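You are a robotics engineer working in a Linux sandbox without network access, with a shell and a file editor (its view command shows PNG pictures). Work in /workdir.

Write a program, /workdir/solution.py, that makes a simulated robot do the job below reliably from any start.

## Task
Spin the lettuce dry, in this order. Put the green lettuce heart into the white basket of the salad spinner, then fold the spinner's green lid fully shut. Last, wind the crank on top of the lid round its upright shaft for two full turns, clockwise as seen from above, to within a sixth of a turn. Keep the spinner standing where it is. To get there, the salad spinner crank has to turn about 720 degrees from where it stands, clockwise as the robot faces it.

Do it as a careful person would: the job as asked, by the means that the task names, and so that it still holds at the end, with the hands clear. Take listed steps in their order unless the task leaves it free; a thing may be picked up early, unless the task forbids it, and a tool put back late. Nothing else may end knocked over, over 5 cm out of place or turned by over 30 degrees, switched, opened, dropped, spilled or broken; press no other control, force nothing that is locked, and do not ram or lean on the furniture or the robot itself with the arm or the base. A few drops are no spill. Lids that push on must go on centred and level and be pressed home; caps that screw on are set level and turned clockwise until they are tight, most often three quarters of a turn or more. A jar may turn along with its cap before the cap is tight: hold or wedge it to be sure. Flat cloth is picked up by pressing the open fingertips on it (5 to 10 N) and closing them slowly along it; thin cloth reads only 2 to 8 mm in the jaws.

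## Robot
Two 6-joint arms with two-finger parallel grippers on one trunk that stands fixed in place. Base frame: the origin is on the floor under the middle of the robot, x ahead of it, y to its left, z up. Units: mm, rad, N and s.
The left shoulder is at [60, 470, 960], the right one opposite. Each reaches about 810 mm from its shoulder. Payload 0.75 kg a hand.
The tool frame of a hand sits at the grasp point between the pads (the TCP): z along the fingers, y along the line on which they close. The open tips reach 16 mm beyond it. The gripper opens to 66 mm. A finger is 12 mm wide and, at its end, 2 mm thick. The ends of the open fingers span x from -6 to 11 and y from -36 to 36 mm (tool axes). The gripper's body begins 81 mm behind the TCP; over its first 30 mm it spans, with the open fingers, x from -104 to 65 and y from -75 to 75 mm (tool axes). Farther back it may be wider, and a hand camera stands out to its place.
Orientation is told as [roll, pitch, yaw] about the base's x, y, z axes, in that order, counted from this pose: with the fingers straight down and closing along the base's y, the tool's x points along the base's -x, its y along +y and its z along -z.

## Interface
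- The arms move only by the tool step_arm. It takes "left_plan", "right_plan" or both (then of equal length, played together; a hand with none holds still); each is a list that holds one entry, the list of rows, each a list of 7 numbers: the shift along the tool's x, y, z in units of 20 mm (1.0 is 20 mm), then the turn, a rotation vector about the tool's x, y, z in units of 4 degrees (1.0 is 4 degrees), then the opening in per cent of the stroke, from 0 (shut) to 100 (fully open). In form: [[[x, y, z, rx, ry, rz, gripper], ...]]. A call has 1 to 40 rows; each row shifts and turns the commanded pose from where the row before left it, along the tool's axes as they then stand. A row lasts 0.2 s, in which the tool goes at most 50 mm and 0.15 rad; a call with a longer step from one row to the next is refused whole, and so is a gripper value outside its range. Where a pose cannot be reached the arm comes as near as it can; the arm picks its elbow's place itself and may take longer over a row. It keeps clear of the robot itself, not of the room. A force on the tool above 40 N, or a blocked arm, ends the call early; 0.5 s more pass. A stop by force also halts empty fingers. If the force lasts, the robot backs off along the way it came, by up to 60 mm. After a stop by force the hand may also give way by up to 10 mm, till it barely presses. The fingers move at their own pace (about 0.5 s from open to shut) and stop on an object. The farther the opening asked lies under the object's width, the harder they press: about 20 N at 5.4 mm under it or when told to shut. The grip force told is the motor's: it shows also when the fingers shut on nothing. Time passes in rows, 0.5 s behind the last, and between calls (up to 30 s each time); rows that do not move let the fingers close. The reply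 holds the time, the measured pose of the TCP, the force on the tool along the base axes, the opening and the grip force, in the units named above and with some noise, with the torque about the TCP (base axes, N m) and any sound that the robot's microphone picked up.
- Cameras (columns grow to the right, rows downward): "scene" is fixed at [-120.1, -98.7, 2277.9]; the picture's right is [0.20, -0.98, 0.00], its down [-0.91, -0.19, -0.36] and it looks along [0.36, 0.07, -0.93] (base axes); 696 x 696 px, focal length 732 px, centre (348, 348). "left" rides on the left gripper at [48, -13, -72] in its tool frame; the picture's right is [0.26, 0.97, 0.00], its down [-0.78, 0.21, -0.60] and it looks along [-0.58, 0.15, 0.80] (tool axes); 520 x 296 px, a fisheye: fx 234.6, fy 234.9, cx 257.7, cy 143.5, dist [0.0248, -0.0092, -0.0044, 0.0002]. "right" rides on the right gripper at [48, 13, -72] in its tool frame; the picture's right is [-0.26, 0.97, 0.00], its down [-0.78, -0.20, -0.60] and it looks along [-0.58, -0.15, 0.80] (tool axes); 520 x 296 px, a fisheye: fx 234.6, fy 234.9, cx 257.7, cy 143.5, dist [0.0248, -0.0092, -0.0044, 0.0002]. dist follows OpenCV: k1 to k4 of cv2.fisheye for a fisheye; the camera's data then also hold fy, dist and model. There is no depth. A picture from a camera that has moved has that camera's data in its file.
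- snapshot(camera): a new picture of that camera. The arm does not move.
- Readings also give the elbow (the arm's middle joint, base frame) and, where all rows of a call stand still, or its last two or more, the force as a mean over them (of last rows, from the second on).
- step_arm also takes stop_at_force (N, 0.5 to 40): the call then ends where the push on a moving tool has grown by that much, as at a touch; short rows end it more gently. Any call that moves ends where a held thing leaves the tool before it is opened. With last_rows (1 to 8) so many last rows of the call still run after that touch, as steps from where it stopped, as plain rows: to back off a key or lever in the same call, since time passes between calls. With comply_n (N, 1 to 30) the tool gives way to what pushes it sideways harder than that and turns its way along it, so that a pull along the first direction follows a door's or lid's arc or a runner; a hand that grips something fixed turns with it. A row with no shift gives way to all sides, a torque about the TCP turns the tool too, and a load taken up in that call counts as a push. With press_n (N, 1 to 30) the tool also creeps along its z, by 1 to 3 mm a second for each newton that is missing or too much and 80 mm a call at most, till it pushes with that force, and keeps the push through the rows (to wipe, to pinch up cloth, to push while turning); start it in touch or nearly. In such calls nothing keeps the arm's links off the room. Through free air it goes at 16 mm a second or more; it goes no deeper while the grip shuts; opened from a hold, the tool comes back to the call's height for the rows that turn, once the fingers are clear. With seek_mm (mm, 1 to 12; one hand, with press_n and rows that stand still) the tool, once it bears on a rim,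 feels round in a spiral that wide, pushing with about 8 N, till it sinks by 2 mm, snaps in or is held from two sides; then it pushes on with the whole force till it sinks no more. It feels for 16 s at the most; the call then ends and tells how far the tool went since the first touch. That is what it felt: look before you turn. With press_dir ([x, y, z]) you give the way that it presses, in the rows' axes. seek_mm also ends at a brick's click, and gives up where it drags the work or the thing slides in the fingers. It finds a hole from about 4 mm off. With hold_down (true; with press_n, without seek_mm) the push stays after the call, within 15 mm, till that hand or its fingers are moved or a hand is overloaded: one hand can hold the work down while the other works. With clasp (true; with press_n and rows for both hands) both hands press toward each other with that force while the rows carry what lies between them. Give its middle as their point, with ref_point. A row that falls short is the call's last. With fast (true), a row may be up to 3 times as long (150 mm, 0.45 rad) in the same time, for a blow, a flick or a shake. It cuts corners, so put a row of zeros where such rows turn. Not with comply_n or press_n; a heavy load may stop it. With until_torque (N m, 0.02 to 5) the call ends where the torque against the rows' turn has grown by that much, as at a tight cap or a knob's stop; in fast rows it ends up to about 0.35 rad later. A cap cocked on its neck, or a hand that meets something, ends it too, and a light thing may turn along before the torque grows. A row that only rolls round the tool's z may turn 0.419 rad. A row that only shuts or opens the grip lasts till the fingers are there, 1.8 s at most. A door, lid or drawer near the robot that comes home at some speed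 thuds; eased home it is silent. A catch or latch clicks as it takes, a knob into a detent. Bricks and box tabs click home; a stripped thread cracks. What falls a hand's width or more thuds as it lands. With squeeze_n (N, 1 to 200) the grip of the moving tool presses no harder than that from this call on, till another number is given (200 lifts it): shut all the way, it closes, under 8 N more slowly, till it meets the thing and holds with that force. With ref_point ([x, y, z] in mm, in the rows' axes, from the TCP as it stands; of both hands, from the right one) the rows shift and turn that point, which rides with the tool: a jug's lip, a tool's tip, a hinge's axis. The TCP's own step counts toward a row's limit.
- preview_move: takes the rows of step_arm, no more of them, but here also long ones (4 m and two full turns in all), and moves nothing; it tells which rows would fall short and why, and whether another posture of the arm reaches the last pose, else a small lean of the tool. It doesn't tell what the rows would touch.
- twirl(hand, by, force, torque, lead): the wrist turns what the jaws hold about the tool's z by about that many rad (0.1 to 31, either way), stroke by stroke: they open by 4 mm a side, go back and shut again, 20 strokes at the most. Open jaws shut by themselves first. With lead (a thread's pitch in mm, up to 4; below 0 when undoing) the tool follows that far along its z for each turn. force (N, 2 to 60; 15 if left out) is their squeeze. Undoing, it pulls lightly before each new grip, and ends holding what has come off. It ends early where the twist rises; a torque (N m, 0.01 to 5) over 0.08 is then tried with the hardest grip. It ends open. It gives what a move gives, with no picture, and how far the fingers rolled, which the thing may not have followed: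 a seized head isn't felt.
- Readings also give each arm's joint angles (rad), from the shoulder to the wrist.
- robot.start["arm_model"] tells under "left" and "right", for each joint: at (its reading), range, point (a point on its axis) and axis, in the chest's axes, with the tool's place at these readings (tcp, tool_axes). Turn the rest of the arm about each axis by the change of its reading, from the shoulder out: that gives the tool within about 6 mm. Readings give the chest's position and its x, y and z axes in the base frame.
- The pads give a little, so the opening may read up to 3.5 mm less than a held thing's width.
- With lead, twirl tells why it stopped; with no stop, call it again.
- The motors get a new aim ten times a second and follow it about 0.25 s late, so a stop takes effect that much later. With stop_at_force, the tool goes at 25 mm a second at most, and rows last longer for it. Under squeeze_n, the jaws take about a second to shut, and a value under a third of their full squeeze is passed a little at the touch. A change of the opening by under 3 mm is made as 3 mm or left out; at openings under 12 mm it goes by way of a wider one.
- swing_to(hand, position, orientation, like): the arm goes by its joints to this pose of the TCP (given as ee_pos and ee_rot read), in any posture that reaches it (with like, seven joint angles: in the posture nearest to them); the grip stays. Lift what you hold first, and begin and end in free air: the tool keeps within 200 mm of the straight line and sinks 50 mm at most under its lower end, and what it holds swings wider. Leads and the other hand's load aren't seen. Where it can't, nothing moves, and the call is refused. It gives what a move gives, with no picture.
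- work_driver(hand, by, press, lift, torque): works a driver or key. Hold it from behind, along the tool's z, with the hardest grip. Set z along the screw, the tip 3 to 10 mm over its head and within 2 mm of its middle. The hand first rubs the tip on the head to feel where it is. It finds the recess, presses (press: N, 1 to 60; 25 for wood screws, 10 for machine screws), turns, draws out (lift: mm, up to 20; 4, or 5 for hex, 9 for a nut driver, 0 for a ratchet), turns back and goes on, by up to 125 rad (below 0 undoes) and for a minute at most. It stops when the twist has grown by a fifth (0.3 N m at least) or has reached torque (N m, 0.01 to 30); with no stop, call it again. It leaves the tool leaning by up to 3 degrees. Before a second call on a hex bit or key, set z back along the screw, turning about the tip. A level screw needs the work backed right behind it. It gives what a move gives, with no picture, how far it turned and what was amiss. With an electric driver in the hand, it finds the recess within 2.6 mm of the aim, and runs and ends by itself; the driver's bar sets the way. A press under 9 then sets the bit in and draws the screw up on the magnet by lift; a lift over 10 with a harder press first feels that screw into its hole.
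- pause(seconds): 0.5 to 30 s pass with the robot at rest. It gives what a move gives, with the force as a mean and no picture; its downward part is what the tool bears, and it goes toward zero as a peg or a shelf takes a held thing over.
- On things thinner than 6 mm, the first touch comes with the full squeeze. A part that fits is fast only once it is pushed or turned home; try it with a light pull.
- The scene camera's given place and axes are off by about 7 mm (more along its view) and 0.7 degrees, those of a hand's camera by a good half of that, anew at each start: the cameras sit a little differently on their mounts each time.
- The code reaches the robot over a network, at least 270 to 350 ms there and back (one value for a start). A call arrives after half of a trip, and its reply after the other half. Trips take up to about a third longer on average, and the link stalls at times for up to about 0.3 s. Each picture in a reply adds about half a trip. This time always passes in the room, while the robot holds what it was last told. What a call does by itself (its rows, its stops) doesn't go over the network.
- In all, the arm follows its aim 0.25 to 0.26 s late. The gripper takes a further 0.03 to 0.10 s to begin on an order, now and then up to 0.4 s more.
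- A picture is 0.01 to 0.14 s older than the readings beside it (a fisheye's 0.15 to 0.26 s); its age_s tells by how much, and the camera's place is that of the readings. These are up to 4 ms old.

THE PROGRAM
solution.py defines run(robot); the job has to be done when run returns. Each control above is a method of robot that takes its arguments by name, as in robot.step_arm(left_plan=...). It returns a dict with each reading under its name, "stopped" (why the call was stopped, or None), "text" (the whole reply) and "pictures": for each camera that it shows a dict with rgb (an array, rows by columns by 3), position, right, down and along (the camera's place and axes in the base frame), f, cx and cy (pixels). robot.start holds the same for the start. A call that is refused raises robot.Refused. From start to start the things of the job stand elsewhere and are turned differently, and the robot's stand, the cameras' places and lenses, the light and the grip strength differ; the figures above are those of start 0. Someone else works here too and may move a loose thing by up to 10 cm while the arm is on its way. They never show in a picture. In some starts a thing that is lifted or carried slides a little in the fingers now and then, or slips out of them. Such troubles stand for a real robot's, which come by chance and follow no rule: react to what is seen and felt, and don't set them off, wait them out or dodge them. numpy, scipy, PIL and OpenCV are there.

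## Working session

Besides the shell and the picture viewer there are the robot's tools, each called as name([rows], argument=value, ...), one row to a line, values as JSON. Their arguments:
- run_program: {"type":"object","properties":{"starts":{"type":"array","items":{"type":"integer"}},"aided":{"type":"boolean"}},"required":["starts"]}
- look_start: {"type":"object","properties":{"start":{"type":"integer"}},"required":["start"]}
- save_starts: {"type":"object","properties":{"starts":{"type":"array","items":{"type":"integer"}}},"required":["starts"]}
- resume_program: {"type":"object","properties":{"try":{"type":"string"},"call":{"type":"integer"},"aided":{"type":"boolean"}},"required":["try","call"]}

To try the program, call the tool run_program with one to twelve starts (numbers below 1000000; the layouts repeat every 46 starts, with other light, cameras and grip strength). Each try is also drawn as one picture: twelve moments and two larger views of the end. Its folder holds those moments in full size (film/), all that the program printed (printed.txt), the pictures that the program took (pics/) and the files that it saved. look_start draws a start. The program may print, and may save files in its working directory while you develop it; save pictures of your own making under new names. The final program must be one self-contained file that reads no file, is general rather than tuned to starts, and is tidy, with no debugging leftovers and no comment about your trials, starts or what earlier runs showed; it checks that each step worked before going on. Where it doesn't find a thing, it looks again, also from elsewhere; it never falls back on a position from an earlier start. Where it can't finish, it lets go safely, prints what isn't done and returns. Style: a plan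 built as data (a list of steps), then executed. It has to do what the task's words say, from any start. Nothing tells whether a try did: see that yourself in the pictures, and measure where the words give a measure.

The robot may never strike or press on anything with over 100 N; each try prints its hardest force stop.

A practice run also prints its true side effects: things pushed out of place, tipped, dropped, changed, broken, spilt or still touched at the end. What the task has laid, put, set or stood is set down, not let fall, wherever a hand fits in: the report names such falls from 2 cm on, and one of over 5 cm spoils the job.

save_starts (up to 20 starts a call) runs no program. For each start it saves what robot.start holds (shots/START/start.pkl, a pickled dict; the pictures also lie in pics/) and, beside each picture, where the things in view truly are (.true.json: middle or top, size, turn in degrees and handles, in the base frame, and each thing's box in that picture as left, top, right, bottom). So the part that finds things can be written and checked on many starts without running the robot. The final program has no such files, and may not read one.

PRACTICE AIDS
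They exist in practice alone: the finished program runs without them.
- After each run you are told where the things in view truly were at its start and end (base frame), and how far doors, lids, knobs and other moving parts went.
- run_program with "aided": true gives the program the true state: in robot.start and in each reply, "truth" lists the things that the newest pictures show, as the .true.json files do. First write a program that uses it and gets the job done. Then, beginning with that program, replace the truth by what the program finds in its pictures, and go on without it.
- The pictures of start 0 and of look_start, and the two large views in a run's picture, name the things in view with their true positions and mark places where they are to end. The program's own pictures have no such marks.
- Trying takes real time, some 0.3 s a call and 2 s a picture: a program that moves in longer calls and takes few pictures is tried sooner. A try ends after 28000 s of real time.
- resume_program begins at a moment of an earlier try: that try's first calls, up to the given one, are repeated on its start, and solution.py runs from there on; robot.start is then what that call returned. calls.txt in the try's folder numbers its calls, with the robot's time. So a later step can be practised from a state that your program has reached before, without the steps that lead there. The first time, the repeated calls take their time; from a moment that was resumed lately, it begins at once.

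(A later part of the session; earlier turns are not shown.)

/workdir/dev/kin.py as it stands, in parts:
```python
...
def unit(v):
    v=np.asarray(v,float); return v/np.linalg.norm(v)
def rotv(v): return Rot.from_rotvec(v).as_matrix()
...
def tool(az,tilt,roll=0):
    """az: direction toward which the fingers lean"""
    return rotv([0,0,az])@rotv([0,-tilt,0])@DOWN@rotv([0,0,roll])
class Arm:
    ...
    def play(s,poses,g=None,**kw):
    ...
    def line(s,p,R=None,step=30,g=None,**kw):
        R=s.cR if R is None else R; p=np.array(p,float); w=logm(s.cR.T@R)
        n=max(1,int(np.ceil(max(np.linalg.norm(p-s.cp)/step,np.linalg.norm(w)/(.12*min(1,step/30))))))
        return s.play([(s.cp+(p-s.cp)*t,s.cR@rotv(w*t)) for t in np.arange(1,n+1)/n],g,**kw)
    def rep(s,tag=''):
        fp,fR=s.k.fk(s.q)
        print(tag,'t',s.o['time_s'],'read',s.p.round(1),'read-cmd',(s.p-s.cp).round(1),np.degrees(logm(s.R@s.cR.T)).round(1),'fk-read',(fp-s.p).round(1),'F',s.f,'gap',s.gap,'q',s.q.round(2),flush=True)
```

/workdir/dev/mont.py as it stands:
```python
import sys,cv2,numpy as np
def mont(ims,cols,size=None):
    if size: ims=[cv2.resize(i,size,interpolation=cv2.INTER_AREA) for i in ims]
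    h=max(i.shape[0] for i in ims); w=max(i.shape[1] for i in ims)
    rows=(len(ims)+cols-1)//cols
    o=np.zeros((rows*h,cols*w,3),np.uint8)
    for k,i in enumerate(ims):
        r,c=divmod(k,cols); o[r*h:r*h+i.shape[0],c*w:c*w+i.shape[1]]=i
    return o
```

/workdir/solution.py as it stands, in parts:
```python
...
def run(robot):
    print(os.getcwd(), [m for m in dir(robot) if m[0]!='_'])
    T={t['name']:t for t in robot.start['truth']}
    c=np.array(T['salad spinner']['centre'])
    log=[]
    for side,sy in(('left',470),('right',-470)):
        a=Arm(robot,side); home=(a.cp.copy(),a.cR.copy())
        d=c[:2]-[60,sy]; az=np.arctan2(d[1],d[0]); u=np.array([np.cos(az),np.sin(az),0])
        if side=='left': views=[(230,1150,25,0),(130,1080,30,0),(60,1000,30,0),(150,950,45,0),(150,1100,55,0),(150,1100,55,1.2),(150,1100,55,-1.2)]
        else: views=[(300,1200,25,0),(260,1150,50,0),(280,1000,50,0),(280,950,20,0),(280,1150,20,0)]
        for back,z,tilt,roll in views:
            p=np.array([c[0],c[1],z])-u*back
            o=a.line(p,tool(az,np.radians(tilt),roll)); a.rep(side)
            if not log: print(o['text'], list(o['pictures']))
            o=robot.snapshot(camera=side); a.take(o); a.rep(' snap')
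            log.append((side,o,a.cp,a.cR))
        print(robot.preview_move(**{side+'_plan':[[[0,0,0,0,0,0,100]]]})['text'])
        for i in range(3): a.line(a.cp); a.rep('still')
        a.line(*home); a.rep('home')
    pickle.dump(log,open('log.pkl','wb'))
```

```bash
cd /workdir; sed -i "s/o=robot.snapshot(camera=side); a.take(o); a.rep(' snap')/o=dict(o); sn=robot.snapshot(camera=side); o['pictures']=sn['pictures']; o['truth']=sn.get('truth'); print(list(sn),sn['text'][:200]) if not log else 0/; s/if not log: print(o\['text'\], list(o\['pictures'\]))/pass/" solution.py
```

```text
(no output)
```

run_program(starts=[0], aided=true)

```text
start 0: the program ran to its end; ended at 48 s after 34 calls; force stops 0; side effects: none; picture: runs/004_start0/film.png
truly, at the start (base frame, mm): lettuce heart middle [404.0, -215.0, 766.0]; salad spinner middle [375.0, 67.0, 806.0], turned -135.0 degrees; salad spinner lid middle [462.0, -20.0, 1001.0], turned to 95.0 degrees (shut 0.0, open 95.0); salad spinner crank middle [465.0, -76.0, 996.0], turned to 0.0 degrees (shut 0.0, open 360.0)
truly, at the end (base frame, mm): lettuce heart middle [404.0, -215.0, 766.0]; salad spinner middle [375.0, 67.0, 806.0], turned -135.0 degrees; salad spinner lid middle [462.0, -20.0, 1001.0], turned to 95.0 degrees (shut 0.0, open 95.0); salad spinner crank middle [465.0, -76.0, 996.0], turned to 0.0 degrees (shut 0.0, open 360.0)
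truly, parts that move: salad spinner lid turns from 0 (shut) to 95 (open) degrees: 95 at the start, 95 to 95 on the way, 95 at the end; salad spinner crank turns from 0 (shut) to 360 (open) degrees: 0 at the start, 0 to 0 on the way, 0 at the end; salad spinner basket turns from 0 (shut) to 360 (open) degrees: 0.1 at the start, 0.1 to 0.1 on the way, 0.1 at the end
 [ 282.6  184.1 1092.8] read-cmd [-0.  -1.1 -7.2] [ 1.4  0.1 -0.4] fk-read [ 0.4  0.5 -0.1] F [ 1.3 -5.2 -0.6] gap 65.9 q [ 0.91 -0.52  2.22 -0.01  0.5   1.19]
every row is in reach
still t 22.5 read [ 283.   184.3 1093.2] read-cmd [ 0.4 -0.9 -6.8] [1.1 0.3 0. ] fk-read [ 0.1  0.4 -0.5] F [ 2.5 -2.3 -4.1] gap 65.9 q [ 0.91 -0.52  2.22 -0.01  0.5   1.21]
still t 23.6 read [ 282.9  184.4 1093.4] read-cmd [ 0.3 -0.8 -6.6] [1.1 0.3 0. ] fk-read [0.4 0.  0.3] F [ 2.3 -2.4 -3.8] gap 65.9 q [ 0.91 -0.52  2.22 -0.01  0.5   1.21]
still t 24.6 read [ 282.9  184.5 1093.6] read-cmd [ 0.3 -0.7 -6.4] [1.1 0.3 0. ] fk-read [ 0.4 -0.1  0.1] F [ 3.3 -2.7 -2.4] gap 65.9 q [ 0.91 -0.52  2.22 -0.01  0.5   1.21]
home t 27.5 read [ 298.7  468.  1156.2] read-cmd [-1.9 -2.1 -1.8] [-0.5 -0.1  0. ] fk-read [ 0.1  0.3 -0.4] F [ -7.8  -1.9 -11.3] gap 65.9 q [ 0.   -0.34  1.6   0.01  1.89  0.  ]
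right t 30.3 read [ 220.  -195.2 1196.1] read-cmd [-3.2 -3.4 -3.9] [-0.9  0.  -0.5] fk-read [-0.1 -0.1 -0. ] F [ -3.9  -9.8 -11.2] gap 65.9 q [ 1.05 -0.33  1.51 -0.02  1.54  0.02]
right t 32.6 read [ 243.1 -152.8 1142.7] read-cmd [-0.3  4.5 -7.3] [-1.8  0.1 -0.1] fk-read [ 0.2  0.3 -0.3] F [ 5.5 12.6  8.9] gap 65.9 q [ 1.06 -0.47  1.97 -0.04  0.8   0.03]
right t 35.3 read [ 233.9 -174.4 1003.4] read-cmd [0.6 0.1 3.4] [-0.2 -0.7  0.2] fk-read [ 0.1 -0.  -0.5] F [ 0.9 -0.6  9.2] gap 65.9 q [ 1.04 -0.48  2.47 -0.03  0.27  0.02]
right t 37.6 read [ 232.4 -178.7  948.5] read-cmd [-0.9 -4.2 -1.5] [-0.3 -0.6 -0. ] fk-read [0.6 0.2 0.3] F [ -7.6 -10.7  -4.8] gap 65.9 q [ 1.04 -0.2   2.21 -0.02  0.78  0.01]
right t 40.4 read [ 231.7 -175.6 1143.8] read-cmd [-1.6 -1.1 -6.2] [-1.  -0.1 -0.1] fk-read [0.2 0.3 0.4] F [ -4.6  -9.4 -11.1] gap 65.9 q [ 1.05 -0.25  1.6  -0.01  1.46  0.01]
every row is in reach
still t 42.3 read [ 231.  -175.4 1146.1] read-cmd [-2.3 -0.9 -3.9] [-0.9 -0.1  0. ] fk-read [ 0.7  0.5 -0.4] F [ -3.7 -10.   -9.9] gap 65.9 q [ 1.05 -0.25  1.59 -0.01  1.47  0.01]
still t 43.4 read [ 231.  -175.2 1146.4] read-cmd [-2.3 -0.7 -3.6] [-0.8 -0.1  0. ] fk-read [ 0.5 -0.1 -0.8] F [-4.  -8.2 -9.2] gap 65.9 q [ 1.05 -0.25  1.59 -0.01  1.47  0.01]
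still t 44.4 read [ 231.1 -175.1 1146.5] read-cmd [-2.2 -0.6 -3.5] [-0.8 -0.1  0. ] fk-read [ 0.5  0.  -0.2] F [-3.  -8.1 -8.7] gap 65.9 q [ 1.05 -0.25  1.59 -0.01  1.47  0.01]
home t 47.5 read [ 296.8 -467.  1156. ] read-cmd [-3.3  3.  -2.2] [-0.2 -0.2  0.2] fk-read [-0.2  0.3 -0. ] F [-10.4   0.2 -13.4] gap 65.9 q [ 0.02 -0.35  1.61 -0.    1.89  0.01]
```

```bash
cd /workdir; head -c 2500 runs/004_start0/printed.txt; ls runs/004_start0 runs/004_start0/pics | head -60; python3 - <<'E'
import sys; sys.path.insert(0,'dev')
from mont import *
import pickle
L=pickle.load(open('runs/004_start0/log.pkl','rb'))
cv2.imwrite('dev/m0.jpg',mont([o['pictures'][s]['rgb'][...,::-1] for s,o,_,_ in L],3))
E
```

```text
/workdir/runs/004_start0 ['Refused', 'start']
left t 2.7 read [ 231.3  249.5 1152.9] read-cmd [-2.1  1.3  2.9] [ 0.3 -0.4  0.2] fk-read [ 0.1 -0.1 -0.3] F [2.5 0.7 6.5] gap 65.9 q [ 0.92 -0.51  1.8  -0.02  1.42  0.01]
['stopped', 'text', 'taken', 'truth', 'pictures'] taken
left t 5.1 read [ 292.1  169.6 1084.5] read-cmd [-2.8  0.2  4.5] [ 0.3 -0.4 -0.1] fk-read [-0.3  0.1 -0.4] F [-0.6  0.7  5.2] gap 65.9 q [ 0.92 -0.26  1.86 -0.01  1.02  0.01]
left t 7.3 read [334.7 117.6 997.4] read-cmd [-3.3  3.3 -2.6] [ 1.   0.2 -0. ] fk-read [ 0.2  0.  -0.1] F [-9.1  9.7 -2.1] gap 65.9 q [ 0.91  0.01  1.86 -0.01  0.77  0.01]
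left t 9.4 read [283.6 185.7 944.8] read-cmd [ 1.   0.5 -5.2] [ 1.5  0.5 -0.4] fk-read [ 0.2 -0.1 -0.1] F [ 6.2 -9.4 -0.8] gap 65.9 q [ 0.9  -0.26  2.45  0.    0.19 -0.02]
left t 11.8 read [ 283.2  184.7 1087.3] read-cmd [  0.6  -0.5 -12.7] [ 1.4  0.7 -0.3] fk-read [ 0.2  0.  -0.2] F [-0.6 -2.4 -7.4] gap 65.9 q [ 0.91 -0.51  2.23  0.    0.49 -0.01]
left t 15.2 read [ 283.8  185.  1091.1] read-cmd [ 1.2 -0.2 -8.9] [1.3 0.7 0.5] fk-read [-0.1 -0.6  0.2] F [ 3.9 -3.2 -1.4] gap 65.9 q [ 0.92 -0.51  2.22 -0.03  0.5  -1.17]
left t 20.6 read [ 282.6  184.1 1092.8] read-cmd [-0.  -1.1 -7.2] [ 1.4  0.1 -0.4] fk-read [ 0.4  0.5 -0.1] F [ 1.3 -5.2 -0.6] gap 65.9 q [ 0.91 -0.52  2.22 -0.01  0.5   1.19]
every row is in reach
still t 22.5 read [ 283.   184.3 1093.2] read-cmd [ 0.4 -0.9 -6.8] [1.1 0.3 0. ] fk-read [ 0.1  0.4 -0.5] F [ 2.5 -2.3 -4.1] gap 65.9 q [ 0.91 -0.52  2.22 -0.01  0.5   1.21]
still t 23.6 read [ 282.9  184.4 1093.4] read-cmd [ 0.3 -0.8 -6.6] [1.1 0.3 0. ] fk-read [0.4 0.  0.3] F [ 2.3 -2.4 -3.8] gap 65.9 q [ 0.91 -0.52  2.22 -0.01  0.5   1.21]
still t 24.6 read [ 282.9  184.5 1093.6] read-cmd [ 0.3 -0.7 -6.4] [1.1 0.3 0. ] fk-read [ 0.4 -0.1  0.1] F [ 3.3 -2.7 -2.4] gap 65.9 q [ 0.91 -0.52  2.22 -0.01  0.5   1.21]
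home t 27.5 read [ 298.7  468.  1156.2] read-cmd [-1.9 -2.1 -1.8] [-0.5 -0.1  0. ] fk-read [ 0.1  0.3 -0.4] F [ -7.8  -1.9 -11.3] gap 65.9 q [ 0.   -0.34  1.6   0.01  1.89  0.  ]
right t 30.3 read [ 220.  -195.2 1196.1] read-cmd [-3.2 -3.4 -3.9] [-0.9  0.  -0.5] fk-read [-0.1 -0.1 -0. ] F [ -3.9  -9.8 -11.2] gap 65.9 q [ 1.05 -0.33  1.51 -0.02  1.54  0.02]
right t 32.6 read [ 243.1 -152.8 1142.7] read-cmd [-0.3  4.5 -7.3] [-1.8  0.1 -0.1] fk-read [ 0.2  0.3 -0.3] F [ 5.5 12.6  8.9] gap 65.9 q [ 1.06 -0.47  1.97 -0.04  0.8   0.03]
right t 35.3 read [ 233.9 -174.4 1003.4] read-cmd [0.6 0.1 3.4] [-0.2 -0.7  0.2] fk-read [ 0.1 -0.  -0runs/004_start0:
calls.txt
film
film.png
log.pkl
pics
printed.txt
solution.py

runs/004_start0/pics:
000_left.json
000_left.png
000_right.json
000_right.png
000_scene.json
000_scene.png
002_left.json
002_left.png
005_left.json
005_left.png
007_left.json
007_left.png
009_left.json
009_left.png
012_left.json
012_left.png
014_left.json
014_left.png
017_left.json
017_left.png
025_right.json
025_right.png
028_right.json
028_right.png
030_right.json
030_right.png
033_right.json
033_right.png
035_right.json
035_right.png
```

View /workdir/dev/m0.jpg

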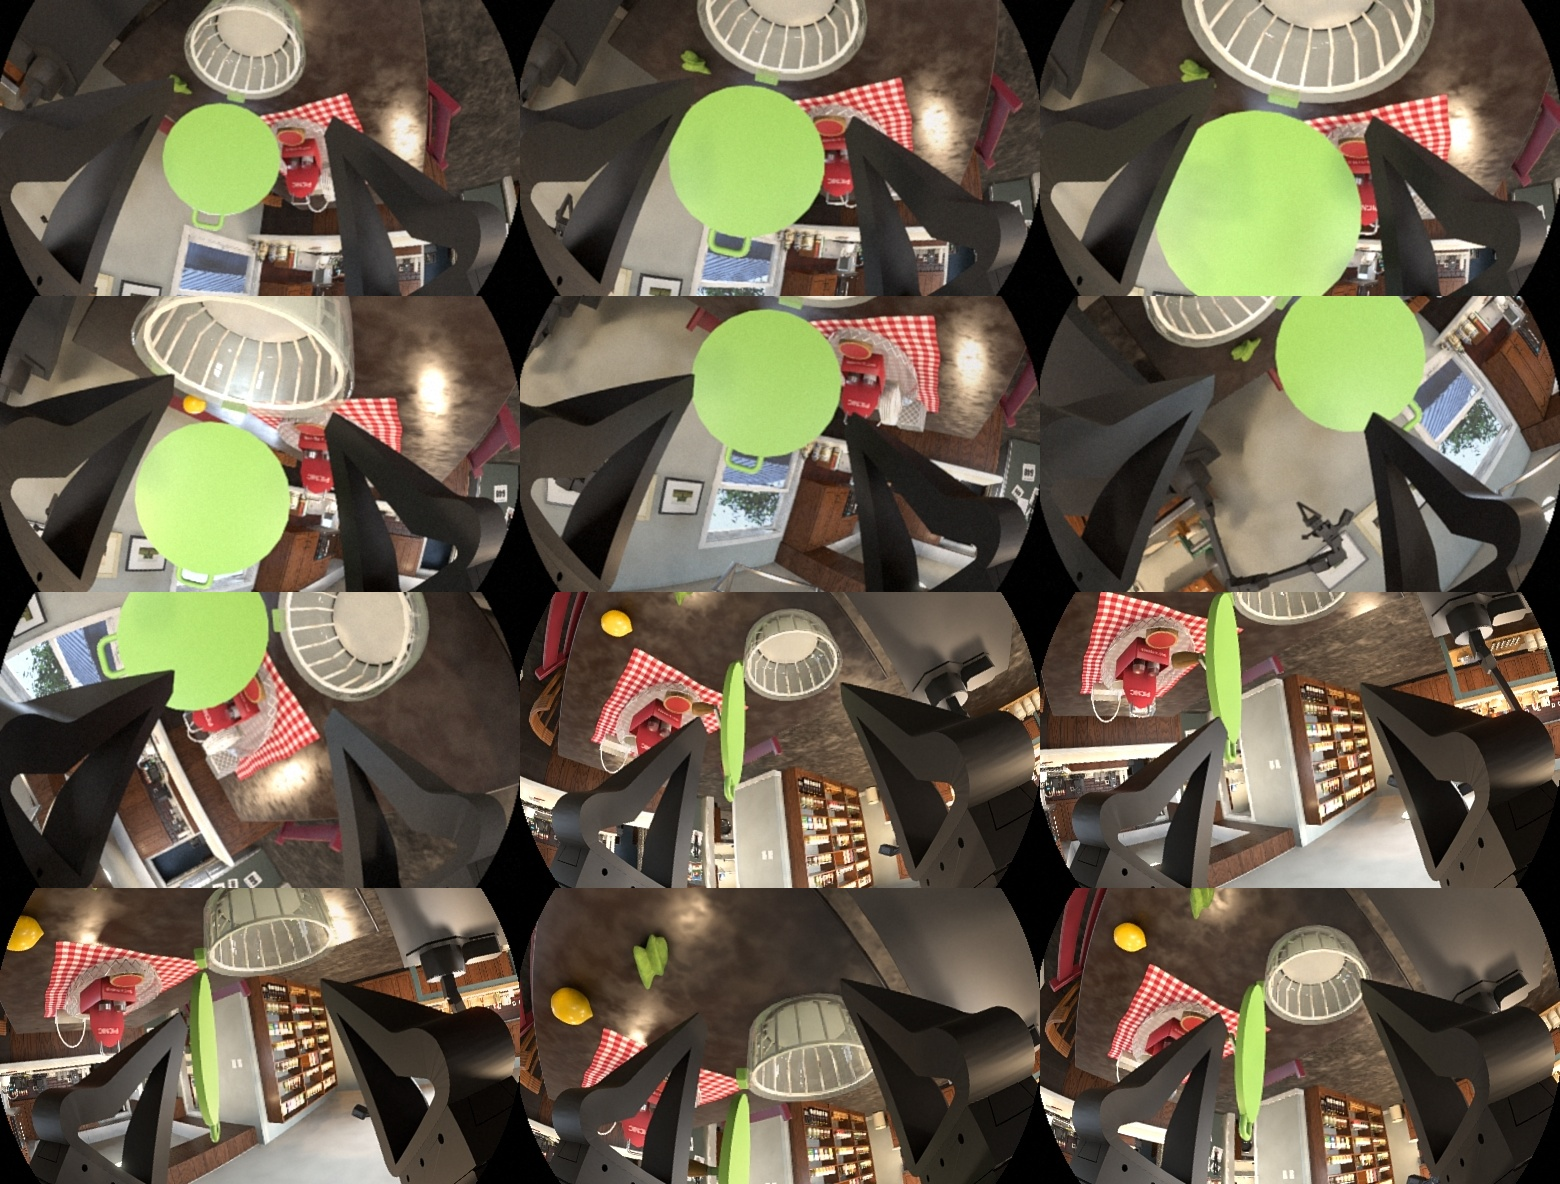

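View /workdir/runs/004_start0/film.png

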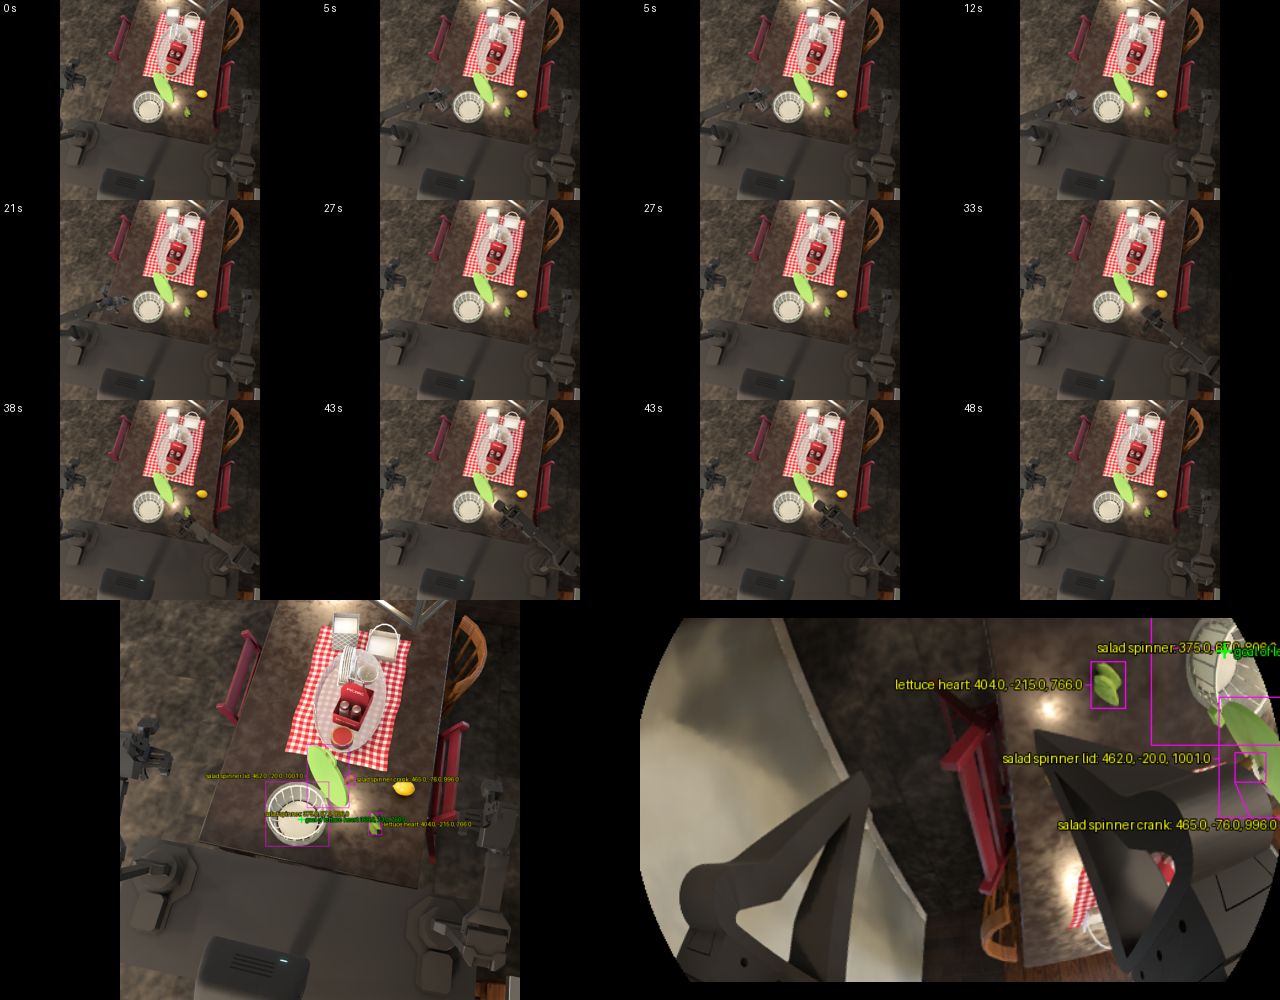

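```bash
cd /workdir; ls -la runs/004_start0/film; head -8 runs/004_start0/calls.txt | cut -c1-300
```

```text
total 2464
drwxr-xr-x 2 agent agent   4096 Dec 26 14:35 .
drwxr-xr-x 4 agent agent   4096 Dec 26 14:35 ..
-rw-r--r-- 1 agent agent 209414 Jan  1  1970 00_0s.png
-rw-r--r-- 1 agent agent 206324 Jan  1  1970 01_5s.png
-rw-r--r-- 1 agent agent 206324 Jan  1  1970 02_5s.png
-rw-r--r-- 1 agent agent 206112 Jan  1  1970 03_12s.png
-rw-r--r-- 1 agent agent 206410 Jan  1  1970 04_21s.png
-rw-r--r-- 1 agent agent 205725 Jan  1  1970 05_27s.png
-rw-r--r-- 1 agent agent 205725 Jan  1  1970 06_27s.png
-rw-r--r-- 1 agent agent 206558 Jan  1  1970 07_33s.png
-rw-r--r-- 1 agent agent 207621 Jan  1  1970 08_38s.png
-rw-r--r-- 1 agent agent 206735 Jan  1  1970 09_43s.png
-rw-r--r-- 1 agent agent 206735 Jan  1  1970 10_43s.png
-rw-r--r-- 1 agent agent 209734 Jan  1  1970 11_48s.png
1 2.7 s step_arm
2 3.1 s snapshot
3 5.1 s step_arm
4 5.5 s snapshot
5 7.3 s step_arm
6 7.6 s snapshot
7 9.4 s step_arm
8 9.8 s snapshot
```

```bash
cd /workdir; cat > solution.py <<'E'
import sys,os,pickle,time; sys.path.insert(0,'/workdir/dev')
from kin import *
def run(robot):
    log=[]
    a=Arm(robot,'right')
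    for roll,g in((0,100),(0,0),(np.pi/2,0),(np.pi/2,100)):
        o=a.line([480,-100,1330],tool(np.arctan2(370,420),np.radians(90),roll),g=g); a.line(a.cp); a.rep()
        o=dict(a.o); o['pictures']={**robot.snapshot(camera='scene')['pictures'],**robot.snapshot(camera='right')['pictures']}
        log.append(('right',o,a.p,a.R))
    pickle.dump(log,open('log.pkl','wb'))
E
```

```text
(no output)
```

run_program(starts=[15], aided=true)

```text
start 15: the program ran to its end; ended at 19 s after 16 calls; force stops 0; side effects: none; picture: runs/005_start15/film.png
truly, at the start (base frame, mm): lettuce heart middle [404.0, -315.0, 766.0]; salad spinner middle [441.0, -82.0, 806.0], turned -3.0 degrees; salad spinner lid middle [449.0, 41.0, 1001.0], turned to 95.0 degrees (shut 0.0, open 95.0); salad spinner crank middle [490.0, 81.0, 996.0], turned to 0.0 degrees (shut 0.0, open 360.0)
truly, at the end (base frame, mm): lettuce heart middle [404.0, -315.0, 766.0]; salad spinner middle [441.0, -82.0, 806.0], turned -3.0 degrees; salad spinner lid middle [449.0, 41.0, 1001.0], turned to 95.0 degrees (shut 0.0, open 95.0); salad spinner crank middle [490.0, 81.0, 996.0], turned to 0.0 degrees (shut 0.0, open 360.0)
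truly, parts that move: salad spinner lid turns from 0 (shut) to 95 (open) degrees: 95 at the start, 95 to 95 on the way, 95 at the end; salad spinner crank turns from 0 (shut) to 360 (open) degrees: 0 at the start, 0 to 0 on the way, 0 at the end
 t 4.8 read [ 478.1  -99.5 1325.6] read-cmd [-1.9  0.5 -4.4] [-1.1  0.4 -0.2] fk-read [-0.7  0.2  0.6] F [-10.  -10.9 -10.8] gap 66.0 q [ 0.73  0.03  1.3  -0.04  0.26  0.03]
 t 8.2 read [ 478.3  -99.1 1327.8] read-cmd [-1.7  0.9 -2.2] [-0.8  0.  -0.3] fk-read [-0.3  0.2  0. ] F [-5.9 -5.8 -4.5] gap 0.0 q [ 0.73  0.03  1.3  -0.05  0.25  0.04]
 t 13.9 read [ 479.   -98.3 1326.9] read-cmd [-1.   1.7 -3.1] [-0.8  0.2 -0.1] fk-read [-0.2 -0.2  0.6] F [-8.3 -9.2 -7.6] gap 0.0 q [ 0.73  0.03  1.3  -0.03  0.25  1.59]
 t 17.4 read [ 479.3  -98.2 1327.2] read-cmd [-0.7  1.8 -2.8] [-0.5  0.3 -0.2] fk-read [ 0.3 -0.3 -0.2] F [-5.  -5.1 -2.9] gap 65.8 q [ 0.73  0.03  1.3  -0.04  0.25  1.6 ]
```

```bash
cd /workdir; cat > dev/cam.py <<'E'
import numpy as np,cv2
class Cam:
    def __init__(s,pic):
        s.rgb=pic['rgb'];s.p=np.array(pic['position'],float);u,_,v=np.linalg.svd(np.array([pic['right'],pic['down'],pic['along']]).T);s.R=u@v
        s.f=np.array([pic['f'],pic.get('fy',pic['f'])]);s.c=np.array([pic['cx'],pic['cy']]);s.k=pic.get('dist')
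    def proj(s,X):
        x=(np.asarray(X,float)-s.p)@s.R
        if s.k is None: return x[...,:2]/x[...,2:]*s.f+s.c
        r=np.hypot(x[...,0],x[...,1])+1e-9;t=np.arctan2(r,x[...,2]);k=s.k
        return x[...,:2]*(t*(1+k[0]*t**2+k[1]*t**4+k[2]*t**6+k[3]*t**8)/r)[...,None]*s.f+s.c
    def ray(s,uv):
        x=(np.asarray(uv,float)-s.c)/s.f
        if s.k is None: d=np.concatenate([x,np.ones_like(x[...,:1])],-1)
        else:
            r=np.linalg.norm(x,axis=-1,keepdims=True)+1e-9;t=r;k=s.k
            for _ in range(8): t=r/(1+k[0]*t**2+k[1]*t**4+k[2]*t**6+k[3]*t**8)
            d=np.concatenate([x/r*np.sin(t),np.cos(t)],-1)
        d=d@s.R.T; return d/np.linalg.norm(d,axis=-1,keepdims=True)
    def onz(s,uv,z):
        d=s.ray(uv); return s.p+d*((z-s.p[2])/d[...,2:])
E
python3 - <<'E'
import sys; sys.path.insert(0,'dev')
from mont import *; from cam import *
import pickle
L=pickle.load(open('runs/005_start15/log.pkl','rb'))
ims=[]
for k,(s,o,p,R) in enumerate(L):
    c=Cam(o['pictures']['scene']); ax=1 if k<2 else 0
    zz,ww=np.meshgrid(np.arange(-330,50,.5),np.arange(-150,150,.5))
    X=p+zz[...,None]*R[:,2]+ww[...,None]*R[:,ax]
    uv=c.proj(X).astype(np.float32)
    i=cv2.remap(c.rgb[...,::-1],uv[...,0],uv[...,1],cv2.INTER_CUBIC); i=(255*(i/255.)**.6).astype(np.uint8)
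    for z in range(-300,50,50): cv2.line(i,((z+330)*2,0),((z+330)*2,600),(0,200,200),1);cv2.putText(i,str(z),((z+330)*2,12),0,.45,(0,255,255))
    for w in range(-100,150,50): cv2.line(i,(0,(w+150)*2),(760,(w+150)*2),(0,200,200),1);cv2.putText(i,'xy'[ax]+str(w),(0,(w+150)*2),0,.45,(0,255,255))
    ims.append(i)
cv2.imwrite('dev/m0.jpg',mont(ims,2))
E
```

```text
(no output)
```

View /workdir/dev/m0.jpg

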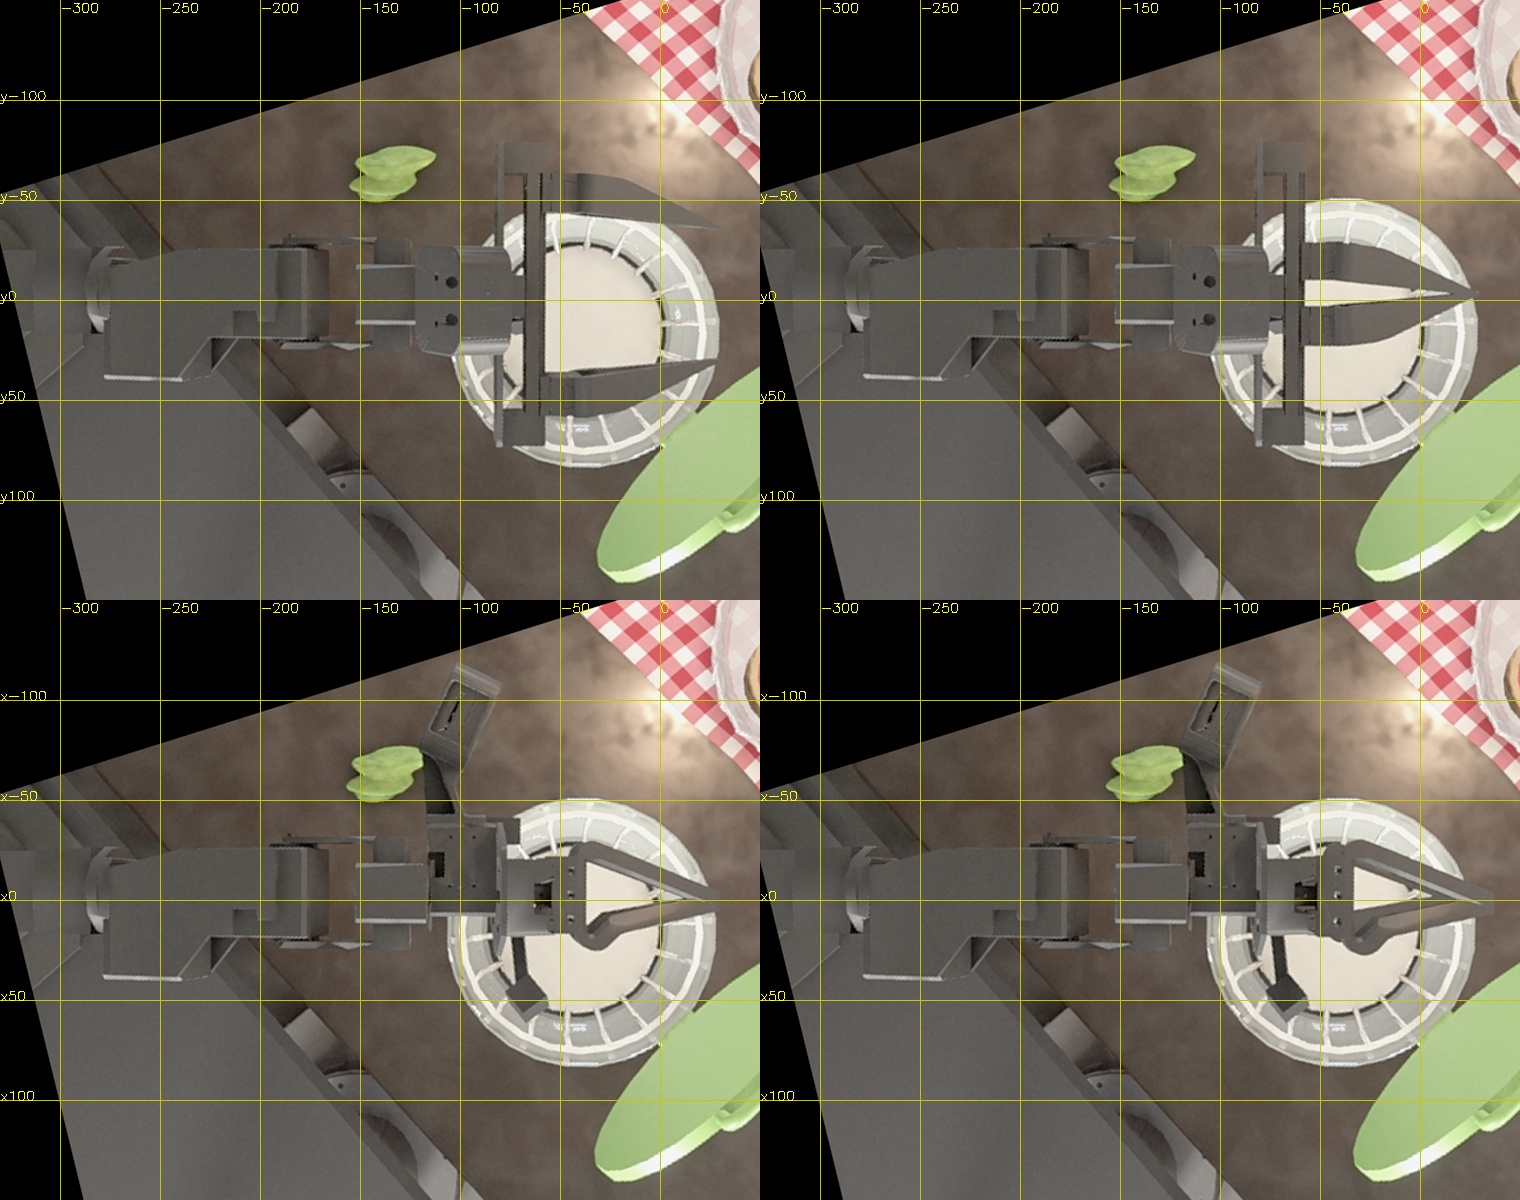

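```bash
cd /workdir; cat > solution.py <<'E'
import sys,os,pickle,time; sys.path.insert(0,'/workdir/dev')
from kin import *
def run(robot):
    T={t['name']:t for t in robot.start['truth']}
    yaw=np.radians(T['salad spinner']['yaw']); S=rotv([0,0,yaw]); piv=np.array(T['salad spinner lid']['pivot']); h=S[:,0]; back=S[:,1]; up=S[:,2]
    log=[]
    a=Arm(robot,'left')
    def look(tag,hand=True):
        o=dict(a.o); sn=robot.snapshot(camera='scene'); t={t['name']:t for t in sn['truth']}
        o['pictures']=dict(sn['pictures']); o['truth']=sn['truth']
        if hand: o['pictures'].update(robot.snapshot(camera='left')['pictures'])
        print(tag,'rd-cmd',(a.p-a.cp).round(1),'F',a.f,'gap',a.gap,'lid',t['salad spinner lid']['now'],'crank',t.get('salad spinner crank',{}).get('now'),t['salad spinner']['centre'],t['salad spinner']['yaw'],[l for l in a.o['text'].split('\n') if 'ound' in l or 'hear' in l])
        log.append((tag,o,a.p,a.R)); pickle.dump(log,open('log.pkl','wb'))
    def pose(th,out=0):
        th=np.radians(th); u=-back*np.cos(th)+up*np.sin(th); n=back*np.sin(th)+up*np.cos(th)
        z=unit(h*np.cos(.7)-u*np.sin(.7)); y=n
        R=np.c_[np.cross(y,z),y,z]
        return piv+265*u-8*n-z*(out+6),R
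    a.line([330,330,1260],pose(95)[1]); look('far')
    a.line(*pose(95,70)); look('pre')
    a.line(*pose(95,0),step=12); look('at')
    a.line(a.cp,g=0,squeeze_n=10); look('shut')
    a.play([pose(t) for t in np.arange(93,69,-2)]); look('70')
    a.line(a.cp,g=100); look('open')
    a.line(a.cp,g=0); look('shut')
    a.play([pose(t) for t in np.arange(68,29,-2)]); look('30')
    a.line(a.cp,g=100); look('open')
    a.line(a.cp,g=0); look('shut')
    a.play([pose(t) for t in np.arange(28,-1,-2)]); look('0')
    a.line(a.cp,g=40); look('open')
    a.line(*pose(0,70),step=12); look('out')
    a.line(a.cp+[0,0,150],g=100)
    c=piv-125*back; d=c[:2]-[60,470]; az=np.arctan2(d[1],d[0]); R=tool(az,np.radians(25))
    k=np.array([c[0],c[1],926])+50*h
    a.line(k-R[:,2]*120,R); look('over')
    a.line(k-R[:,2]*50,R); look('over')
E
```

```text
(no output)
```

run_program(starts=[17], aided=true)

```text
start 17: the program ran to its end; ended at 60 s after 46 calls; force stops 0; side effects: salad spinner tipped; salad spinner lid is still touched; picture: runs/006_start17/film.png
truly, at the start (base frame, mm): lettuce heart middle [454.0, -215.0, 766.0]; salad spinner middle [471.0, 112.0, 806.0], turned -43.0 degrees; salad spinner lid middle [556.0, 202.0, 1001.0], turned to 95.0 degrees (shut 0.0, open 95.0); salad spinner crank middle [613.0, 206.0, 996.0], turned to 0.0 degrees (shut 0.0, open 360.0)
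truly, at the end (base frame, mm): lettuce heart middle [454.0, -215.0, 766.0]; salad spinner middle [514.0, 129.0, 843.0], turned -41.0 degrees; salad spinner lid middle [566.0, 160.0, 927.0], turned to 18.2 degrees (shut 0.0, open 95.0); salad spinner crank middle [622.0, 159.0, 941.0], turned to 0.4 degrees (shut 0.0, open 360.0); salad spinner basket middle [494.0, 113.0, 822.0], turned to 1.3 degrees (shut 0.0, open 360.0); cork coaster middle [796.0, -30.0, 786.0], turned -70.0 degrees; salt shaker middle [908.0, -16.0, 804.0], turned -102.0 degrees; pepper shaker middle [897.0, -67.0, 804.0], turned -102.0 degrees; table caddy middle [942.0, -50.0, 863.0], turned -102.0 degrees
truly, parts that move: salad spinner lid turns from 0 (shut) to 95 (open) degrees: 95 at the start, 0.3 to 95 on the way, 18.2 at the end; salad spinner crank turns from 0 (shut) to 360 (open) degrees: 0 at the start, 0 to 0.4 on the way, 0.4 at the end; salad spinner basket turns from 0 (shut) to 360 (open) degrees: 0.1 at the start, 0.1 to 1.3 on the way, 1.3 at the end
far rd-cmd [ 2.2  1.4 -2.3] F [ 7.1  0.3 10.9] gap 65.9 lid 95.0 crank 0.0 [471.0, 112.0, 806.0] -43.0 []
pre rd-cmd [-2.8  2.1 -2.7] F [-12.9   5.3  -9. ] gap 65.9 lid 95.0 crank 0.0 [471.0, 112.0, 806.0] -43.0 []
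at rd-cmd [-1.7  1.9 -4.5] F [-15.2   7.   -7.4] gap 65.9 lid 95.0 crank 0.0 [471.0, 112.0, 806.0] -43.0 []
shut rd-cmd [-1.4 -1.6 -2.2] F [-14.    2.3  -0.8] gap 9.8 lid 95.0 crank 0.0 [472.0, 112.0, 806.0] -43.0 []
70 rd-cmd [-0.3 -4.7  1.7] F [ 6.2 -8.5 12.6] gap 9.8 lid 70.6 crank 0.1 [472.0, 114.0, 807.0] -45.0 []
open rd-cmd [-0.3 -3.3 -0.6] F [ 2.7 -5.5  6. ] gap 65.9 lid 65.3 crank 0.2 [471.0, 114.0, 806.0] -45.0 []
shut rd-cmd [-0.5 -2.5 -3.3] F [ 1.8 -2.1  5.1] gap 7.0 lid 71.3 crank 0.2 [471.0, 114.0, 806.0] -45.0 []
30 rd-cmd [-4.3 -6.6  2.3] F [-3.4 -1.3  5.9] gap 7.0 lid 30.7 crank 0.3 [470.0, 112.0, 806.0] -43.0 []
open rd-cmd [-1.2 -3.4 -1.6] F [-0.1 -2.9  3.7] gap 65.9 lid 24.0 crank 0.3 [470.0, 112.0, 806.0] -43.0 []
shut rd-cmd [-0.5 -1.6 -3.9] F [ 0.4 -5.   3.8] gap 11.3 lid 30.0 crank 0.4 [470.0, 112.0, 806.0] -43.0 []
0 rd-cmd [-1.5 -2.5  3.7] F [-7.9 15.1 10.8] gap 10.9 lid 0.4 crank 0.4 [470.0, 112.0, 806.0] -43.0 ['heard: click']
open rd-cmd [-1.3 -4.6  9. ] F [-5.   8.4 12.4] gap 24.2 lid 0.3 crank 0.4 [470.0, 112.0, 806.0] -43.0 []
out rd-cmd [68.6 -8.1  9. ] F [ 1.1 -1.5  9.9] gap 24.2 lid 0.3 crank 0.4 [470.0, 112.0, 806.0] -43.0 []
over rd-cmd [ 60.3 -10.    2.9] F [-21.   13.2  -5.6] gap 65.9 lid 56.3 crank 0.4 [483.0, 99.0, 816.0] -30.0 []
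over rd-cmd [74.1  9.2  7.3] F [-15.8  17.5   2.6] gap 66.3 lid 18.3 crank 0.4 [514.0, 129.0, 843.0] -41.0 []
```

```bash
cd /workdir; python3 - <<'E'
import sys; sys.path.insert(0,'dev')
from mont import *; from cam import *
import pickle
L=pickle.load(open('runs/006_start17/log.pkl','rb'))
for t,o,p,R in L[8:13]: print(t,p,o['left_joint angles'],o['stopped'],[k for k in o if 'left' not in k and 'right' not in k],[l for l in o['text'].split('\n') if not l.startswith(('left_','right_','chest','time'))])
cv2.imwrite('dev/m0.jpg',mont([L[i][1]['pictures']['left']['rgb'][...,::-1] for i in(0,1,2,3,5,7,9,10,11)],3))
E
```

```text
open [385.9  23.5 999.9] [1.257, 0.44, 0.0, 1.63, -1.471, 1.042, 0.803] None ['stopped', 'text', 'time_s', 'chest position', 'chest axes', 'truth', 'pictures'] ["left joints allow a turn about the tool's z of: [3.84, -2.269]"]
shut [386.6  25.3 997.6] [1.253, 0.44, 0.0, 1.632, -1.466, 1.042, 0.799] None ['stopped', 'text', 'time_s', 'chest position', 'chest axes', 'truth', 'pictures'] ["left joints allow a turn about the tool's z of: [3.84, -2.269]"]
0 [363.8   1.  869.7] [1.347, 0.916, 0.0, 1.517, -1.791, 1.398, 0.871] None ['stopped', 'text', 'time_s', 'chest position', 'chest axes', 'heard', 'truth', 'pictures'] ["left joints allow a turn about the tool's z of: [3.84, -2.094]", 'heard: click']
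open [364.   -1.1 875. ] [1.347, 0.916, 0.0, 1.508, -1.803, 1.408, 0.866] None ['stopped', 'text', 'time_s', 'chest position', 'chest axes', 'truth', 'pictures'] ["left joints allow a turn about the tool's z of: [3.84, -2.094]"]
out [364.   -1.1 875. ] [1.347, 0.916, 0.0, 1.508, -1.801, 1.408, 0.864] None ['stopped', 'text', 'time_s', 'chest position', 'chest axes', 'truth', 'pictures'] ["left hand out of reach, approached as far as the arm can: row 1 (row 1: the arm would meet the robot's body; short by 7.0 mm and 0.0 rad)", "left joints allow a turn about the tool's z of: [3.84, -2.094]"]
```

View /workdir/dev/m0.jpg

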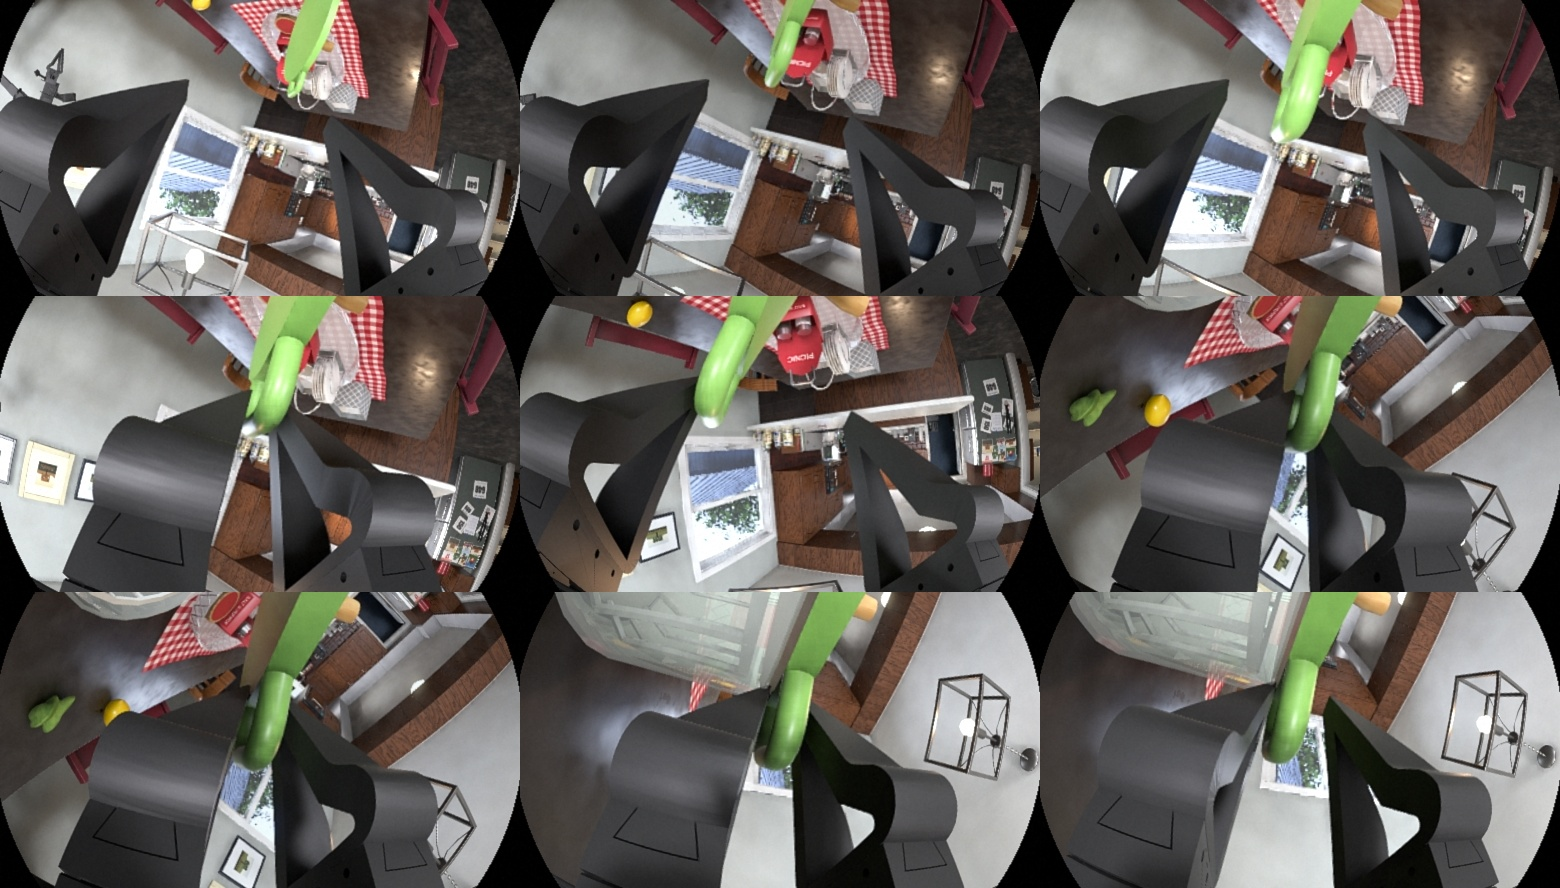

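```bash
cd /workdir; cat > dev/ld.py <<'E'
import json,pickle,numpy as np
def load(s):
    st=pickle.load(open(f'/workdir/shots/{s}/start.pkl','rb'))
    T={x['name']:x for x in json.load(open(f'/workdir/shots/{s}/pics/000_scene.true.json'))['things']}
    return st,T
def true_pose(T):
    ax=np.array(T['salad spinner lid']['axis']); yaw=np.radians(T['salad spinner']['yaw'])
    return np.r_[np.array(T['salad spinner']['centre'][:2])-8*np.array([-np.sin(yaw),np.cos(yaw)]),yaw]
E
python3 - <<'E'
import sys; sys.path.insert(0,'dev')
from mont import *; from cam import *; from ld import *
ims=[]
for s in (0,1,3,7,17,30):
    st,T=load(s); c=Cam(st['pictures']['scene'])
    yy,xx=np.meshgrid(np.arange(700,-700,-2.),np.arange(400,-300,-2.))
    uv=c.proj(np.stack([xx,yy,0*xx+833],-1)).astype(np.float32)
    i=cv2.remap(c.rgb[...,::-1],uv[...,0],uv[...,1],cv2.INTER_CUBIC); i=(255*(i/255.)**.6).astype(np.uint8)
    for x in (200,150,100,-200): cv2.line(i,(0,(400-x)//2),(700,(400-x)//2),(0,200,200),1)
    for y in (600,470,-470,-600): cv2.line(i,((700-y)//2,0),((700-y)//2,350),(0,200,200),1)
    cv2.putText(i,str(c.p),(5,20),0,.6,(0,255,255)); ims.append(i)
cv2.imwrite('dev/m0.jpg',mont(ims,2))
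E
```

```text
(no output)
```

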